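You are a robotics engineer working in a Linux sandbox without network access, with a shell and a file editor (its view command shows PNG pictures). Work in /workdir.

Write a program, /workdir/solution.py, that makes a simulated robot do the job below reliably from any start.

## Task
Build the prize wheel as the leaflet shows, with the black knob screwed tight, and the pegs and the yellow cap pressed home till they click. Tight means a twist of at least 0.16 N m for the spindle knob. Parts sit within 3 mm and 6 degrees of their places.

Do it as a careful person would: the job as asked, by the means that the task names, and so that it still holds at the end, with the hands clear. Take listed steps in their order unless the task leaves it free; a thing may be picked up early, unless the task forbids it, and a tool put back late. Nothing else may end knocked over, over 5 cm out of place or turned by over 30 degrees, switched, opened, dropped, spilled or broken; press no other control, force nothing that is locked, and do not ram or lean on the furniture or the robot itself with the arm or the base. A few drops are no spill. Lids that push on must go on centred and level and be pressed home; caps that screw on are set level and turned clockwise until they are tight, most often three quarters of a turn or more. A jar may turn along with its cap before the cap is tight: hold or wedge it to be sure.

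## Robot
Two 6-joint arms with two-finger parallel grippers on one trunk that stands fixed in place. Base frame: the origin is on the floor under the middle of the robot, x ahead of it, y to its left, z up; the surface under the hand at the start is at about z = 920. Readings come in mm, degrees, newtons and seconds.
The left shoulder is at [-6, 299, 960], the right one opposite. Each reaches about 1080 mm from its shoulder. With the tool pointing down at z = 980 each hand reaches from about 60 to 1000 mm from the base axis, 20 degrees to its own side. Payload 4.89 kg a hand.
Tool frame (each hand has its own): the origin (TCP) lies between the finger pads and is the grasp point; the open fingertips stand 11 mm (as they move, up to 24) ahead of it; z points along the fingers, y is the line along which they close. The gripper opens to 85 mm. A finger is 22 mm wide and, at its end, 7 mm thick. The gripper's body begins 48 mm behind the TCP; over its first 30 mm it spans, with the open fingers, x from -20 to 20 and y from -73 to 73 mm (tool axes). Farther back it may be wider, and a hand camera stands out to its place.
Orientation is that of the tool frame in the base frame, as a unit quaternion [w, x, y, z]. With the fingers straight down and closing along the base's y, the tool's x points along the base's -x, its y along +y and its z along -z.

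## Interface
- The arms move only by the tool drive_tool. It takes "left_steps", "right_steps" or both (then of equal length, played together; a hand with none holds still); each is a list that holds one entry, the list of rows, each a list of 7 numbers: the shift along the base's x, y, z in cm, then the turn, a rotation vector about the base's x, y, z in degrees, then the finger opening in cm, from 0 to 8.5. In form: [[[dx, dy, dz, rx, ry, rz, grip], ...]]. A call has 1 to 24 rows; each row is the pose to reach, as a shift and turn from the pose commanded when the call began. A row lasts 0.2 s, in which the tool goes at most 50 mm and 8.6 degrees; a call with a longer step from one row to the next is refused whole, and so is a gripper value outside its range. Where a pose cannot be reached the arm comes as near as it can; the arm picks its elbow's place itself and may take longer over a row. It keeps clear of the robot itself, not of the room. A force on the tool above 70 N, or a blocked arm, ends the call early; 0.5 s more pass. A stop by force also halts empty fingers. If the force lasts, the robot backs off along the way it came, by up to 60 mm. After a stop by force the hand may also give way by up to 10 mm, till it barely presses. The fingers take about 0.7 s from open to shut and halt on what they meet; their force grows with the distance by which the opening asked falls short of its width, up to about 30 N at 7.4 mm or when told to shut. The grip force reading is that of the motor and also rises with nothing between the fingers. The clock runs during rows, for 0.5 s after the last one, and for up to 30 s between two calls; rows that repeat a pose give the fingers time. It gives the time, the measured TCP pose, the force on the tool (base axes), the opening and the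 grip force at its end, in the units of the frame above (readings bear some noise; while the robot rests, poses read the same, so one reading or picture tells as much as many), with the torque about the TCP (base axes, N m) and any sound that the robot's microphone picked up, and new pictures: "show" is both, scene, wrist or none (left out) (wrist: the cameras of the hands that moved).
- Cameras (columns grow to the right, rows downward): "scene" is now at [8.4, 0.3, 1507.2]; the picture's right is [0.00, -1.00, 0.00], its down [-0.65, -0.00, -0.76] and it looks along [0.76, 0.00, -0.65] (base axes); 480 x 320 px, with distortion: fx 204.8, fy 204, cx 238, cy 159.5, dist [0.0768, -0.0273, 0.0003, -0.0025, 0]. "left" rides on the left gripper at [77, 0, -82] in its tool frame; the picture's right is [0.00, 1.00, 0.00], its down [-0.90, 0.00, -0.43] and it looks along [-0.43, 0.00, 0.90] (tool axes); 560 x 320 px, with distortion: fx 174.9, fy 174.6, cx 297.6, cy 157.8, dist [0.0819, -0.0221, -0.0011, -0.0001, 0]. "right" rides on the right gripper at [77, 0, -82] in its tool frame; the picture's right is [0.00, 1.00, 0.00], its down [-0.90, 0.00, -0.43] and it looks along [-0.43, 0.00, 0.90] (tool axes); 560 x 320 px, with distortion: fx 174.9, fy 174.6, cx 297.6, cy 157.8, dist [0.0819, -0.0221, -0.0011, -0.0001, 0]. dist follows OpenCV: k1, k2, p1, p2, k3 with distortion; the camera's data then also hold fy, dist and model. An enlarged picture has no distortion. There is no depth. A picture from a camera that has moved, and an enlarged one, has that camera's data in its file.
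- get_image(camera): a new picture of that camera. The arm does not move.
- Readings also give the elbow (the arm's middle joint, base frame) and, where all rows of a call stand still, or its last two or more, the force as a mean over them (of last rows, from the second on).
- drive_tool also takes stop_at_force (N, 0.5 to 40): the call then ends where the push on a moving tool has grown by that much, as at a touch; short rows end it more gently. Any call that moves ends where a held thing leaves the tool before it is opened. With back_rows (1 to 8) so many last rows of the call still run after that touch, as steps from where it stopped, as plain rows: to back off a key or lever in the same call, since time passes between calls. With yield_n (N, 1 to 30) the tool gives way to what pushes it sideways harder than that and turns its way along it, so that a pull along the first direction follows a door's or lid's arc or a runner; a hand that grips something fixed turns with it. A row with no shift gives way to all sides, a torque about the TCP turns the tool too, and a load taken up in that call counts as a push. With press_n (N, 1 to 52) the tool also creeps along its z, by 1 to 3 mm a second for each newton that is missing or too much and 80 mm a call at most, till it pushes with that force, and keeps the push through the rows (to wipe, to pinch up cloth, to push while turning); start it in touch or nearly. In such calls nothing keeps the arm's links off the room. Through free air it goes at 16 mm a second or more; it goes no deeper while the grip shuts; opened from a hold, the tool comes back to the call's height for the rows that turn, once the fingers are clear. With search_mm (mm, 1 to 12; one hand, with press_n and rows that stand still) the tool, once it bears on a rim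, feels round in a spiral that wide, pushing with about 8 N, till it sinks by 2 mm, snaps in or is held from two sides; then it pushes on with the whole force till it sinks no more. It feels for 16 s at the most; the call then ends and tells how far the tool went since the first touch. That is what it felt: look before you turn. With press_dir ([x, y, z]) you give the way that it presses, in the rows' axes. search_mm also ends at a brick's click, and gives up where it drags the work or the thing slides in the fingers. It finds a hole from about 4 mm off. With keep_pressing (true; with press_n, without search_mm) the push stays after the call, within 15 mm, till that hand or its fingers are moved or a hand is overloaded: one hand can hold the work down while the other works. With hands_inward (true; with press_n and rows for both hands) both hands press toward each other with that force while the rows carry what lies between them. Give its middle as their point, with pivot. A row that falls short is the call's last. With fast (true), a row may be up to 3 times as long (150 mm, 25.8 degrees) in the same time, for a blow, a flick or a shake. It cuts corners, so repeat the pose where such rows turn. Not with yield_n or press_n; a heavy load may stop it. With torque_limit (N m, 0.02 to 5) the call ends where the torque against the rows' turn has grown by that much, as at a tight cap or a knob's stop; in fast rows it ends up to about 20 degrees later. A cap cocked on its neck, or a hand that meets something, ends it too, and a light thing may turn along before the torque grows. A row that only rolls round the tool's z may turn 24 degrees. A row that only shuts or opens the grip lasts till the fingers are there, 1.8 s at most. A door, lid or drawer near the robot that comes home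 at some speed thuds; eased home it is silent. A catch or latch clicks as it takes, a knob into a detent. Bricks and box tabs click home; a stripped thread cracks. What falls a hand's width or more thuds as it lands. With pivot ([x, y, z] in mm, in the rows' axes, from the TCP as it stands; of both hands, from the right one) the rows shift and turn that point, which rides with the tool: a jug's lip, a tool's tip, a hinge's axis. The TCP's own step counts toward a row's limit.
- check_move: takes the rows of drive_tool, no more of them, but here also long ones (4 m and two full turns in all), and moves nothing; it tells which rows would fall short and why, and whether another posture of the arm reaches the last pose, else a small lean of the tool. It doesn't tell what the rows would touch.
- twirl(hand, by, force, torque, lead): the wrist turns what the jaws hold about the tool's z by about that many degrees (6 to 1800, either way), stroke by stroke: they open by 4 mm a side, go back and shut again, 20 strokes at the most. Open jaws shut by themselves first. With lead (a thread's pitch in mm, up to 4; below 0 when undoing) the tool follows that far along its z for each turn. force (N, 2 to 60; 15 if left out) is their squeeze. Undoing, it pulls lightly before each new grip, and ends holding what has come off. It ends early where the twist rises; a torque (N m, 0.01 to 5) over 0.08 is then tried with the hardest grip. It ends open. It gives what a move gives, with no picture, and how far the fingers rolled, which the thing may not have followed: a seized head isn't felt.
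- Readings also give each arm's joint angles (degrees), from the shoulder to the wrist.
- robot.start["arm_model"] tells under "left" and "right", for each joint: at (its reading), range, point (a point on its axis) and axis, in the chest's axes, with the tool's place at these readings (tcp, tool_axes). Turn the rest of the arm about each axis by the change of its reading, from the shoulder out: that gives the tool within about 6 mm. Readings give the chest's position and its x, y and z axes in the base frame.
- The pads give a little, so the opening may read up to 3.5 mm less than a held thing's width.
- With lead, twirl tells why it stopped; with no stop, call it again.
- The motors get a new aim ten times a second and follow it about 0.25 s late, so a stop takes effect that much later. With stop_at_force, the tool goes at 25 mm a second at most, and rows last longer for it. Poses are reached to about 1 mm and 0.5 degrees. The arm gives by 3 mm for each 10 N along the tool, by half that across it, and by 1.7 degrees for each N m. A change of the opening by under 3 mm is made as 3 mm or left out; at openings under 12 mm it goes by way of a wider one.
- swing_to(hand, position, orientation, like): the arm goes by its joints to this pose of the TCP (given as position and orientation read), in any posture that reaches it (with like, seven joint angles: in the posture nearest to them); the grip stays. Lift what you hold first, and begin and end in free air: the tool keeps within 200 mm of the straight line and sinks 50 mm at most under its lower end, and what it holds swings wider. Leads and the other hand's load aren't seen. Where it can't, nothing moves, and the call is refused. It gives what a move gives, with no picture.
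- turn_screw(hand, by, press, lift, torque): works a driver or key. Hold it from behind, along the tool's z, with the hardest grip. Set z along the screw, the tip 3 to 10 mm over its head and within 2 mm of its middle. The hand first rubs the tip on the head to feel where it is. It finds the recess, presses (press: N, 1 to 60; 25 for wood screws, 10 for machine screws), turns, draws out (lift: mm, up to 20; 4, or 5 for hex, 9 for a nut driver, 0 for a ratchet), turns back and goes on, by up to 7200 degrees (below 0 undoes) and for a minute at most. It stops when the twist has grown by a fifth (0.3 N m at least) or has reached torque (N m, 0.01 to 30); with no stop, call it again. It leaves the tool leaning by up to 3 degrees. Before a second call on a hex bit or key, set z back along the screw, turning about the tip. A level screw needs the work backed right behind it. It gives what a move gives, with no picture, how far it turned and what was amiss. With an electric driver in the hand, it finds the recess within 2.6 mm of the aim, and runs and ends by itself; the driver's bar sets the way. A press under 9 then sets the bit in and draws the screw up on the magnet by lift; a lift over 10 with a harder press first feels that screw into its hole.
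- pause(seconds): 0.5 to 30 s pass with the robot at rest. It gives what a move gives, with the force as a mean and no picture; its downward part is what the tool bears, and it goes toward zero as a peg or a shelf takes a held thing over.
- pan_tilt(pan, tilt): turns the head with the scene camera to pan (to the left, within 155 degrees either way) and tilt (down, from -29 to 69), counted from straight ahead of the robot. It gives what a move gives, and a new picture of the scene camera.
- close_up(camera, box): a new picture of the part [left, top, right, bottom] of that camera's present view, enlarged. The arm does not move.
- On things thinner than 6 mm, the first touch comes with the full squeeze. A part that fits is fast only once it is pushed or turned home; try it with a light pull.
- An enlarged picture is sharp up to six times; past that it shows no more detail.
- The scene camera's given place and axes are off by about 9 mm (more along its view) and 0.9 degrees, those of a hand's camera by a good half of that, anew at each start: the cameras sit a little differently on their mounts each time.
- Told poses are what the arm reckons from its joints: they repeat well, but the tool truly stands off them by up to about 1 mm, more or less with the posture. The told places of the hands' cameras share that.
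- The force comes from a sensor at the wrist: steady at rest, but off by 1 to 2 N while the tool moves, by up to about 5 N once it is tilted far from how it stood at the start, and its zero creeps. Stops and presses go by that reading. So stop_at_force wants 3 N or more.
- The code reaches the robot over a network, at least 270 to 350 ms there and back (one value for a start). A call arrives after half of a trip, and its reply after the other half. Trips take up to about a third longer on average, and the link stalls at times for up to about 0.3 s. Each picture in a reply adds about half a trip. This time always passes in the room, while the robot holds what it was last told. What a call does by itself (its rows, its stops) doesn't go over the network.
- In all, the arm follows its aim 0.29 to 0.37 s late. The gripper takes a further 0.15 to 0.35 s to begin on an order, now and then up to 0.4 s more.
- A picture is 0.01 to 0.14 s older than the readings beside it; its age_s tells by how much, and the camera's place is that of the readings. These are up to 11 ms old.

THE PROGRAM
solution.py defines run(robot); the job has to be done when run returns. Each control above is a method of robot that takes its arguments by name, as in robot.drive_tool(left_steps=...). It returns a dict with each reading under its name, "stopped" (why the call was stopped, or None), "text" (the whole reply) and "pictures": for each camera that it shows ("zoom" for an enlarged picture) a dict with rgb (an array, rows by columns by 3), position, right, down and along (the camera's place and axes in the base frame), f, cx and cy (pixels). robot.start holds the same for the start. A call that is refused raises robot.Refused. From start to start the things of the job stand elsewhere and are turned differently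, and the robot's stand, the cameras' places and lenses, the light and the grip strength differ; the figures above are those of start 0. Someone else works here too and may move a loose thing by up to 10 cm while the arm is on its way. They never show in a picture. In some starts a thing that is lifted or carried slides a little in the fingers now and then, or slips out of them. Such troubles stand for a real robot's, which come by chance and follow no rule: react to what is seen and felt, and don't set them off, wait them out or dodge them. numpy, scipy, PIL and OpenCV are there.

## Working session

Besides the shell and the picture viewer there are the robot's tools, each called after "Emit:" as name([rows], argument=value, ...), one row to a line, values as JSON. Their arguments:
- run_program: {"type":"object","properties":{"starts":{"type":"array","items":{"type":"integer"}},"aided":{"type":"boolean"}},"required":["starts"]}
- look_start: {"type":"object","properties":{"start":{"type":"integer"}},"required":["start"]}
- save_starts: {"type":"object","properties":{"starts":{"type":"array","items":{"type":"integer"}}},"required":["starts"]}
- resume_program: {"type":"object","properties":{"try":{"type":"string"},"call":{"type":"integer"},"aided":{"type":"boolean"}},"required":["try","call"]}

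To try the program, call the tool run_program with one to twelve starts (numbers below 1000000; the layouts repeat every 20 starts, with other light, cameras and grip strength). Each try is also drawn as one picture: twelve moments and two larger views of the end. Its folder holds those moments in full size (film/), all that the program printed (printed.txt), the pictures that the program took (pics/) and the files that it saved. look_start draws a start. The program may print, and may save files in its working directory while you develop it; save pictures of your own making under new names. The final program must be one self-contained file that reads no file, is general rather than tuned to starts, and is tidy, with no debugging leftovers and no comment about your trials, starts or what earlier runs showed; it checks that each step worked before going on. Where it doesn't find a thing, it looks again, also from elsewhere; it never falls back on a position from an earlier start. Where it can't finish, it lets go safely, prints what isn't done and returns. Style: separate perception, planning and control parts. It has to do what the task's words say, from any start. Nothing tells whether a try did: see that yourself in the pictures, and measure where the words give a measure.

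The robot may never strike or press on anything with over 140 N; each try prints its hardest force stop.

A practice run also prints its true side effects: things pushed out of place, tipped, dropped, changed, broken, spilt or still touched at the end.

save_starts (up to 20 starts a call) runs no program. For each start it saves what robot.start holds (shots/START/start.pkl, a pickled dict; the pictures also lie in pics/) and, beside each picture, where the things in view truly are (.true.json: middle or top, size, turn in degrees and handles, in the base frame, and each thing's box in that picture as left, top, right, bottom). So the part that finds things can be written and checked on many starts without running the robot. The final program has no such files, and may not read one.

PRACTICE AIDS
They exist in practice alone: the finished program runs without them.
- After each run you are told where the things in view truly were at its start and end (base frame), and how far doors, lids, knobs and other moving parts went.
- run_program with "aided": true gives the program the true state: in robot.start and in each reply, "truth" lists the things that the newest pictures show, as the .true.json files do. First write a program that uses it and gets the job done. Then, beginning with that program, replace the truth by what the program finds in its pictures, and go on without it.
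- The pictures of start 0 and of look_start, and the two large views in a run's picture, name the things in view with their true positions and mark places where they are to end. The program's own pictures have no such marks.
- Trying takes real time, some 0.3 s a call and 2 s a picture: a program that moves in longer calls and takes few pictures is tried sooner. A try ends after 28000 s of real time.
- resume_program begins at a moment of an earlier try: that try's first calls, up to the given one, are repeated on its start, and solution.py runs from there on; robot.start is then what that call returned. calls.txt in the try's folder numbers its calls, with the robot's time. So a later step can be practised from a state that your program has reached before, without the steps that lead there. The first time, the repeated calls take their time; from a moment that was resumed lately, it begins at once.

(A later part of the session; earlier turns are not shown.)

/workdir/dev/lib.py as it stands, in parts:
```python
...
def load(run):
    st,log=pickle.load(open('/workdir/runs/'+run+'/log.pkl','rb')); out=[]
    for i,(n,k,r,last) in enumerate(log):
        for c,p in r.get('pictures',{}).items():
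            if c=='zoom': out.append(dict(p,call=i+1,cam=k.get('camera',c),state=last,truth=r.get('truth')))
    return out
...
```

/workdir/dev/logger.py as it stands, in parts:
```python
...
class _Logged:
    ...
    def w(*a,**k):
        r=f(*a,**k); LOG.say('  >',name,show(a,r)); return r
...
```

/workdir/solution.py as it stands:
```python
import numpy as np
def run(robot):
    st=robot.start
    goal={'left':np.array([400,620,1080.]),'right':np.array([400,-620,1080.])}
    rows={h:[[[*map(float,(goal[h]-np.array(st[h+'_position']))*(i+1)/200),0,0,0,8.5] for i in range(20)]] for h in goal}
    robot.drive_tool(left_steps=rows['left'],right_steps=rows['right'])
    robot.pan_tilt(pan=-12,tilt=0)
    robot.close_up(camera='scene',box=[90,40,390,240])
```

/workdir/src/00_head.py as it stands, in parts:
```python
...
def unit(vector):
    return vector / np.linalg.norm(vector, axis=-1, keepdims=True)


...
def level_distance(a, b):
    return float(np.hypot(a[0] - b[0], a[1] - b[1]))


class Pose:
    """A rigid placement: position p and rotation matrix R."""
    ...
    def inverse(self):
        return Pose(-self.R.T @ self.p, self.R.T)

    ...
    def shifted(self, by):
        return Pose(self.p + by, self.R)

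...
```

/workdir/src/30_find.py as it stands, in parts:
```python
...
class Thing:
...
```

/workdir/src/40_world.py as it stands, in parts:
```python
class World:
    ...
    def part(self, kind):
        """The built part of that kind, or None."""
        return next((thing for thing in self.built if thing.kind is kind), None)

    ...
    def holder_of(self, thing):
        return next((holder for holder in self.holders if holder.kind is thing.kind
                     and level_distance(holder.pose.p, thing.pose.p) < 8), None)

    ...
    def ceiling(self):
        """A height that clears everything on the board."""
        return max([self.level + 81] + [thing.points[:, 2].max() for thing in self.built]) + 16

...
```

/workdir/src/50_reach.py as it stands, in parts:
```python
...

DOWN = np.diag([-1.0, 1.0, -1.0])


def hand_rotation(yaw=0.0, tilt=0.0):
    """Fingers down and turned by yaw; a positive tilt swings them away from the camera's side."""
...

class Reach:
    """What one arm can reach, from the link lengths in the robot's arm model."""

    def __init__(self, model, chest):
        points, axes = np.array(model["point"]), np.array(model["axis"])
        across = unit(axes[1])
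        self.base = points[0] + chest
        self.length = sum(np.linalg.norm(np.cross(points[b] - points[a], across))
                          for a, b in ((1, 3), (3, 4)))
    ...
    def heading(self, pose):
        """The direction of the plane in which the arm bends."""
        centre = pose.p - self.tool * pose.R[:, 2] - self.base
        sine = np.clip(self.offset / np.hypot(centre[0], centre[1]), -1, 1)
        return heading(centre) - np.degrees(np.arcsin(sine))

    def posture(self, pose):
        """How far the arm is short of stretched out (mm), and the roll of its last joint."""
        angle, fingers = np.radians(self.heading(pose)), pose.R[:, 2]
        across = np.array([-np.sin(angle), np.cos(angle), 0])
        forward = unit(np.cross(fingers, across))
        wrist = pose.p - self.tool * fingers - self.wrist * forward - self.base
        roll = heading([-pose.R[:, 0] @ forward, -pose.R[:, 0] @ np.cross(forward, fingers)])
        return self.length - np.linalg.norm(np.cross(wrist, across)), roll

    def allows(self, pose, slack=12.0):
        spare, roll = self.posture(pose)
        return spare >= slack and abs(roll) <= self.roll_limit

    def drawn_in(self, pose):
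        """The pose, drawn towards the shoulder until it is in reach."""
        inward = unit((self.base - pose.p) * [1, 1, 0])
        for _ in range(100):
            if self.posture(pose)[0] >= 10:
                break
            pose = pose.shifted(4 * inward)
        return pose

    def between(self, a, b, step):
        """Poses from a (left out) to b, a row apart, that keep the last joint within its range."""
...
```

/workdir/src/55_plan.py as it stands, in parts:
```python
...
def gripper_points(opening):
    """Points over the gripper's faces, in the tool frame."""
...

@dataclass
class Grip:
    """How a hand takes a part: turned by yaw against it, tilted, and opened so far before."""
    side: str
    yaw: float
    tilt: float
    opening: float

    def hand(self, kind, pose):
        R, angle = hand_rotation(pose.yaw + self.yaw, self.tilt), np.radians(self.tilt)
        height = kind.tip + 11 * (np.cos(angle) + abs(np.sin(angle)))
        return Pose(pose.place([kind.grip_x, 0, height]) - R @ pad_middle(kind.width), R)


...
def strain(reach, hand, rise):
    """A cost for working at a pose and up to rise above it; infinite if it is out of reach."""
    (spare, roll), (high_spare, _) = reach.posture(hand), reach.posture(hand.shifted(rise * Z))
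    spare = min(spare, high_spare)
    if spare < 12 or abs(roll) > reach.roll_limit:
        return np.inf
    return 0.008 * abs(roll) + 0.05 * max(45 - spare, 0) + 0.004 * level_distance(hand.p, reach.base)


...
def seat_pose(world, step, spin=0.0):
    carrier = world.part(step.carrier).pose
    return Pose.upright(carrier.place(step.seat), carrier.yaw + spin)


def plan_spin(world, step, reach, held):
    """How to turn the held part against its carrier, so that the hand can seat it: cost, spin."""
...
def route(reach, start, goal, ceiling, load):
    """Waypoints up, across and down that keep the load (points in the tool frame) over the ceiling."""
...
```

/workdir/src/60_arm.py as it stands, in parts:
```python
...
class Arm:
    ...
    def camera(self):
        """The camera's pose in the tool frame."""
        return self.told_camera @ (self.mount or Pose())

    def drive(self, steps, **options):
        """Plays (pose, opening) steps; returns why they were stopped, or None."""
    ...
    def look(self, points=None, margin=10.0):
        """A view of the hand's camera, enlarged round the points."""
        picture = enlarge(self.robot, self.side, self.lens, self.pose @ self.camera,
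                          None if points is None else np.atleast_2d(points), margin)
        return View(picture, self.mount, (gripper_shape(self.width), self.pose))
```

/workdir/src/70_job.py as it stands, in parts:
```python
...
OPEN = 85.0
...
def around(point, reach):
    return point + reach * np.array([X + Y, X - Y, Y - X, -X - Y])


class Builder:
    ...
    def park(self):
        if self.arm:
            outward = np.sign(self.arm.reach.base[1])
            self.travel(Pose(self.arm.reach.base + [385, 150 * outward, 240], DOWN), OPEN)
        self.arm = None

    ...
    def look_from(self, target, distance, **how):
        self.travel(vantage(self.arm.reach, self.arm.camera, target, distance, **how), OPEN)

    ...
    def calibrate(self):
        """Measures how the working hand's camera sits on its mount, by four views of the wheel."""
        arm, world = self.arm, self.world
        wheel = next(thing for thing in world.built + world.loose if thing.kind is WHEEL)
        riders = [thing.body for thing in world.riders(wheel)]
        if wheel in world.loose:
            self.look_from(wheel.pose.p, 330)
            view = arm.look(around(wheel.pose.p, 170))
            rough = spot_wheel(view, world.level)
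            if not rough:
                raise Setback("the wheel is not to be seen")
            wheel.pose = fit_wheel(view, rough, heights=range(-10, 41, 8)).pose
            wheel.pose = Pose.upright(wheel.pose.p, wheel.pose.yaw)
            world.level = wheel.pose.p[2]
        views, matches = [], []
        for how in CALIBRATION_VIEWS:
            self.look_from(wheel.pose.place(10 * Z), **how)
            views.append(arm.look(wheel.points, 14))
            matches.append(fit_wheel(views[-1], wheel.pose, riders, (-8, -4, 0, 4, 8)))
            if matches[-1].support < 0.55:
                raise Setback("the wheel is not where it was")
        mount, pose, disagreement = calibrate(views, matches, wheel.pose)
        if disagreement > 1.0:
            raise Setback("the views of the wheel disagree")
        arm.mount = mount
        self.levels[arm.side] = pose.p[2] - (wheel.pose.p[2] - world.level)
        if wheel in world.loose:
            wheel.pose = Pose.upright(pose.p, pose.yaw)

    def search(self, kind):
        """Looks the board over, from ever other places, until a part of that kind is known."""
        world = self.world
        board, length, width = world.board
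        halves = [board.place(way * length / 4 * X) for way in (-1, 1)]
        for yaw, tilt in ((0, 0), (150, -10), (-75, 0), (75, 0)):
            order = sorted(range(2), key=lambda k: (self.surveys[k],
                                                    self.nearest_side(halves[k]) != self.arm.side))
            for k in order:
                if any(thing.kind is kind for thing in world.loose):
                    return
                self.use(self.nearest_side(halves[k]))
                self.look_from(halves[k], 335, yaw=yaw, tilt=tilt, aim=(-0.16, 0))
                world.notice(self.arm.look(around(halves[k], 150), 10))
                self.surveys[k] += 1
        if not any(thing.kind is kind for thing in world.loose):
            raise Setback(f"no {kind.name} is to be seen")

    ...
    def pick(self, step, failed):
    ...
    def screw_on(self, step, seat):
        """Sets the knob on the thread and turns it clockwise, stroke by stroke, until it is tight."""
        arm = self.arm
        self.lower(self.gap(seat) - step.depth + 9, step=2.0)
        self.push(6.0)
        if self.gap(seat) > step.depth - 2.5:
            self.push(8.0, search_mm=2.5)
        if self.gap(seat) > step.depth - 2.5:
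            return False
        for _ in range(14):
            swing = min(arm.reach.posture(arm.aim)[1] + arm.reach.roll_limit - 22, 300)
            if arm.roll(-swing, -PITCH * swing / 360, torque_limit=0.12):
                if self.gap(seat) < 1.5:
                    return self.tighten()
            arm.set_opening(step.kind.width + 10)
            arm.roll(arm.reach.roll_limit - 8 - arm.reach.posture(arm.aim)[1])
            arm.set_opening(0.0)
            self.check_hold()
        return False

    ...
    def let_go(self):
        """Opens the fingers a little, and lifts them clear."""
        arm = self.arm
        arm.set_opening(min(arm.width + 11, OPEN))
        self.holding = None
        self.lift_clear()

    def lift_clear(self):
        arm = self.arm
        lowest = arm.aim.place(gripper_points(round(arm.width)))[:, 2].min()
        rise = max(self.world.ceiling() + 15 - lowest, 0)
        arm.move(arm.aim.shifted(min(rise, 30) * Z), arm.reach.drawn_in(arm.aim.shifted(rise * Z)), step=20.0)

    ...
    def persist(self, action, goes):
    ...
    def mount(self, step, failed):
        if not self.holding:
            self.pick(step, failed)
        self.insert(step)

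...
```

View /workdir/a.png

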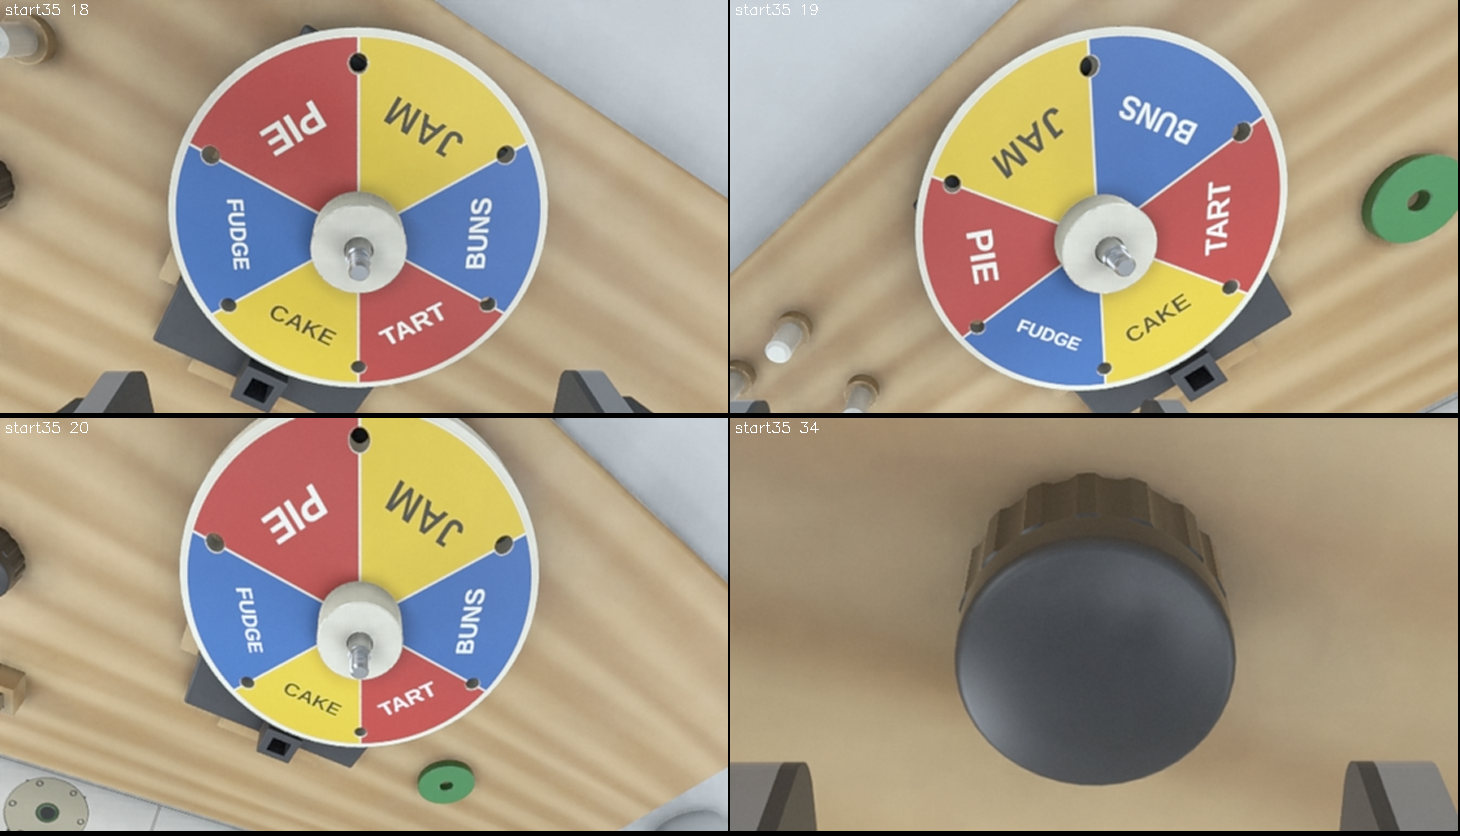

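```bash
cd /workdir && cp -r src dev/src_v018 && python - <<'E'
import re
def sub(f,a,b,n=1):
    s=open(f).read(); assert a in s,(f,a); open(f,'w').write(s.replace(a,b,n))
f='src/50_reach.py'
sub(f,'''DOWN = np.diag([-1.0, 1.0, -1.0])
''','''DOWN = np.diag([-1.0, 1.0, -1.0])
WRIST_FLOOR = BENCH_LEVEL + 170     # the wrist's joints stay above what stands on the bench
WRIST_CEILING = BENCH_LEVEL + 445   # and below what hangs over it
''')
sub(f,'''    def posture(self, pose):
        """How far the arm is short of stretched out (mm), and the roll of its last joint."""
        angle, fingers = np.radians(self.heading(pose)), pose.R[:, 2]
        across = np.array([-np.sin(angle), np.cos(angle), 0])
        forward = unit(np.cross(fingers, across))
        wrist = pose.p - self.tool * fingers - self.wrist * forward - self.base
        roll = heading([-pose.R[:, 0] @ forward, -pose.R[:, 0] @ np.cross(forward, fingers)])
        return self.length - np.linalg.norm(np.cross(wrist, across)), roll

    def allows(self, pose, slack=12.0):
        spare, roll = self.posture(pose)
        return spare >= slack and abs(roll) <= self.roll_limit

    def drawn_in(self, pose):
        """The pose, drawn towards the shoulder until it is in reach."""
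        inward = unit((self.base - pose.p) * [1, 1, 0])
        for _ in range(100):
            if self.posture(pose)[0] >= 10:
                break
            pose = pose.shifted(4 * inward)
        return pose
''','''    def posture(self, pose):
        angle, fingers = np.radians(self.heading(pose)), pose.R[:, 2]
        across = np.array([-np.sin(angle), np.cos(angle), 0])
        forward = unit(np.cross(fingers, across))
        outer = pose.p - self.tool * fingers
        inner = outer - self.wrist * forward
        roll = heading([-pose.R[:, 0] @ forward, -pose.R[:, 0] @ np.cross(forward, fingers)])
        return Posture(self.length - np.linalg.norm(np.cross(inner - self.base, across)), roll,
                       *sorted([inner[2], outer[2]]))

    def drawn_in(self, pose):
        """The pose, lowered and drawn towards the shoulder until it is in reach."""
        pose = pose.shifted(min(WRIST_CEILING - self.posture(pose).high, 0) * Z)
        inward = unit((self.base - pose.p) * [1, 1, 0])
        for _ in range(100):
            if self.posture(pose).spare >= 10:
                break
            pose = pose.shifted(4 * inward)
        return pose
''')
sub(f,'''class Reach:''','''@dataclass
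class Posture:
    spare: float        # how far the arm is short of stretched out
    roll: float         # of its last joint
    low: float          # the heights of its wrist's joints
    high: float


class Reach:''')
f='src/55_plan.py'
sub(f,'''    (spare, roll), (high_spare, _) = reach.posture(hand), reach.posture(hand.shifted(rise * Z))
    spare = min(spare, high_spare)
    if spare < 12 or abs(roll) > reach.roll_limit:
        return np.inf
    return 0.008 * abs(roll) + 0.05 * max(45 - spare, 0) + 0.004 * level_distance(hand.p, reach.base)
''','''    down, up = reach.posture(hand), reach.posture(hand.shifted(rise * Z))
    spare = min(down.spare, up.spare)
    if spare < 12 or abs(down.roll) > reach.roll_limit or down.low < WRIST_FLOOR:
        return np.inf
    return (0.008 * abs(down.roll) + 0.05 * max(45 - spare, 0) + 0.05 * max(up.high - WRIST_CEILING, 0)
            + 0.004 * level_distance(hand.p, reach.base))
''')
f='src/70_job.py'
s=open(f).read().replace('arm.reach.posture(arm.aim)[1]','arm.reach.posture(arm.aim).roll'); open(f,'w').write(s)
sub(f,'''Pose(self.arm.reach.base + [385, 150 * outward, 240], DOWN), OPEN)''','''Pose(self.arm.reach.base + [385, 150 * outward, 160], DOWN), OPEN)''')
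sub(f,"self.look_from(wheel.pose.p, 330)","self.look_from(wheel.pose.p, 295, aim=(-0.3, 0))")
sub(f,"self.look_from(halves[k], 335, yaw=yaw, tilt=tilt, aim=(-0.16, 0))","self.look_from(halves[k], 275, yaw=yaw, tilt=tilt, aim=(-0.3, 0))")
E
grep -n "allows\|posture" src/*.py | grep -v "def "; python - <<'E'
import pickle,sys,glob
import numpy as np
exec(''.join(open(f).read() for f in sorted(glob.glob('/workdir/src/[0-5]*.py'))))
st,log,notes=pickle.load(open('/workdir/runs/018_start35/log2.pkl','rb'))
r=Reach(st['arm_model']['left'],np.array(st['chest position']))
print(r.base,r.length,r.offset,r.wrist,r.tool,r.roll_limit)
print(r.posture(Pose([700,100,1120],DOWN)))
for d in sorted(glob.glob('/workdir/shots/*'))[:20]:
    s=pickle.load(open(d+'/start.pkl','rb')); print(d.split('/')[-1],s['left_position'],s['right_position'],end=' | ')
E
grep -h "fit fit_held" runs/01[78]*/trace.txt | awk '{k=$4; s=$NF; n[k]++; if(!(k in m)||s<m[k])m[k]=s; t[k]+=s} END{for(k in n)print k,n[k],m[k],t[k]/n[k]}'
```

```text
src/50_reach.py:65:        pose = pose.shifted(min(WRIST_CEILING - self.posture(pose).high, 0) * Z)
src/50_reach.py:68:            if self.posture(pose).spare >= 10:
src/55_plan.py:60:    down, up = reach.posture(hand), reach.posture(hand.shifted(rise * Z))
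src/70_job.py:315:            swing = min(arm.reach.posture(arm.aim).roll + arm.reach.roll_limit - 22, 300)
src/70_job.py:320:            arm.roll(arm.reach.roll_limit - 8 - arm.reach.posture(arm.aim).roll)
src/70_job.py:328:        arm.roll(40 - arm.reach.posture(arm.aim).roll)
[ 60.  420.  960.2] 816.9166602327355 -133.94226228442534 99.98499000000001 242.05171 169.0
Posture(spare=np.float64(92.35911377928369), roll=np.float64(15.776210019286683), low=np.float64(1362.05171), high=np.float64(1362.05171))
0 [376.6, 93.2, 1255.8] [442.2, -343.4, 1209.3] | 1 [382.2, 62.6, 1282.0] [471.0, -303.6, 1247.7] | 10 [380.5, 78.4, 1260.9] [595.4, -409.7, 1186.1] | 11 [420.1, 220.2, 1252.5] [376.0, -96.6, 1286.3] | 12 [376.7, 93.8, 1287.9] [506.0, -240.2, 1217.7] | 13 [454.8, 135.1, 1191.4] [438.7, -180.6, 1227.4] | 14 [443.3, 169.0, 1211.5] [522.3, -203.6, 1188.9] | 15 [359.1, 147.0, 1279.1] [515.2, -221.0, 1216.6] | 16 [447.6, 156.4, 1218.0] [500.5, -252.5, 1191.5] | 17 [524.5, 198.0, 1182.5] [504.5, -244.2, 1230.0] | 18 [504.4, 244.8, 1192.6] [367.3, -125.6, 1264.9] | 19 [374.4, 102.1, 1286.8] [425.7, -209.4, 1278.5] | 2 [494.6, 263.5, 1236.9] [507.1, -238.4, 1189.6] | 3 [496.3, 260.7, 1239.6] [355.6, -156.1, 1287.5] | 4 [457.1, 127.1, 1211.7] [477.9, -292.0, 1262.8] | 5 [377.1, 89.7, 1256.8] [421.6, -217.1, 1264.0] | 6 [444.8, 164.7, 1256.1] [443.4, -168.8, 1238.1] | 7 [443.6, 167.3, 1228.5] [477.8, -292.9, 1202.9] | 8 [523.2, 201.7, 1208.6] [518.5, -213.5, 1182.4] | 9 [465.8, 88.5, 1198.4] [456.0, -326.5, 1272.1] | arrow 20 0.69 0.812
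cap 20 0.69 0.8095
wheel 30 0.48 0.761333
hub 26 0.78 0.889231
bearing 32 0.64 0.830938
knob 30 0.32 0.649667
peg 120 0.4 0.802333
post 20 0.63 0.692
```

```bash
cd /workdir && cat > dev/exp_drop.py <<'E'


def _exp(robot):
    rng=np.random.default_rng(int(robot.start['pictures']['scene']['rgb'].astype(np.int64).sum()))
    b=Builder(robot); w=b.world
    b.persist(b.find_kit,3)
    early=rng.random()<0.45
    for k,step in enumerate(STEPS):
        try:
            if k<2 and not early:
                b.persist(lambda: b.mount(step,[]),3); continue
            if step.kind is PEG and k%2: continue
            if step.carrier is not PLINTH and not w.part(step.carrier):
                base=w.built[0].pose@Pose(32*Z if step.carrier is WHEEL else SOCKET_X*X+12*Z)
                fake=Thing(step.carrier,base,carrier=w.built[0]); w.built.append(fake)
            else: fake=None
            if step.kind is PEG:
                w.loose=[t for t in w.loose if t.kind is not PEG or w.holder_of(t)]
            try:
                b.pick(step,[])
                arm,held=b.arm,b.holding
                seat=seat_pose(w,step,plan_spin(w,step,arm.reach,held.pose)[1] or 0)
            finally:
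                if fake: w.built.remove(fake)
            goal=arm.reach.drawn_in(seat.shifted((step.depth+30)*Z)@held.pose.inverse())
            way=route(arm.reach,arm.aim,goal,w.ceiling(),np.vstack([gripper_points(round(arm.width)),held.points]))
            poses=[]
            for a,c in zip((arm.aim,*way),way): poses+=arm.reach.between(a,c,36.)
            at=rng.integers(0,len(poses)-1); start=arm.aim.p.copy()
            arm.drive([(p,0.0 if i<at else step.kind.width+14) for i,p in enumerate(poses[:min(at+5,len(poses)-1)])]+[])
            print('drop',step.kind.name,'row',at,'of',len(poses),arm.reply.get('heard'))
            b.holding=None; b.lift_clear()
            mid=(start+arm.aim.p)/2; mid[2]=w.level
            b.look_from(mid,250,aim=(-0.3,0)); v=arm.look(around(mid,110),10)
            LOG.notes.append(dict(pic=v.index,by='dropped',name=step.kind.name,camera=(v.camera.p,v.camera.R),level=w.level,built=[(t.kind.name,t.pose.p,t.pose.R) for t in w.built],holders=[(t.kind.name,t.pose.p,t.pose.R) for t in w.holders],board=(w.board[0].p,w.board[0].R,*w.board[1:]),support=0,pose=(mid,np.eye(3)),blockers=[]))
            for t in LOG.log[-1][2].get('truth') or []:
                if step.kind.name.split()[-1] in t['name'].split()[-1] and (step.kind is not PEG or t['tilt']>2):
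                    print('   ',t['name'],(np.array(t['centre'])-w.built[0].pose.p).round(),'tilt',t['tilt'])
                    c=np.array(t['centre'],float)
                    if step.kind is not WHEEL and c[2]>900:
                        b.look_from(c,140,yaw=rng.uniform(-100,100),aim=(-0.5,0)); v=arm.look(around(c,45),10)
                        LOG.notes.append(dict(LOG.notes[-1],pic=v.index,camera=(v.camera.p,v.camera.R)))
        except Setback as e:
            print('setback',step.kind.name,e)
            if b.arm is None: b.arm=b.arms['left']
            b.holding=None; b.let_go()
_run=_exp
E
cat src/*.py dev/logger.py dev/exp_drop.py > solution.py && python -m py_compile solution.py
```

```text
(no output)
```

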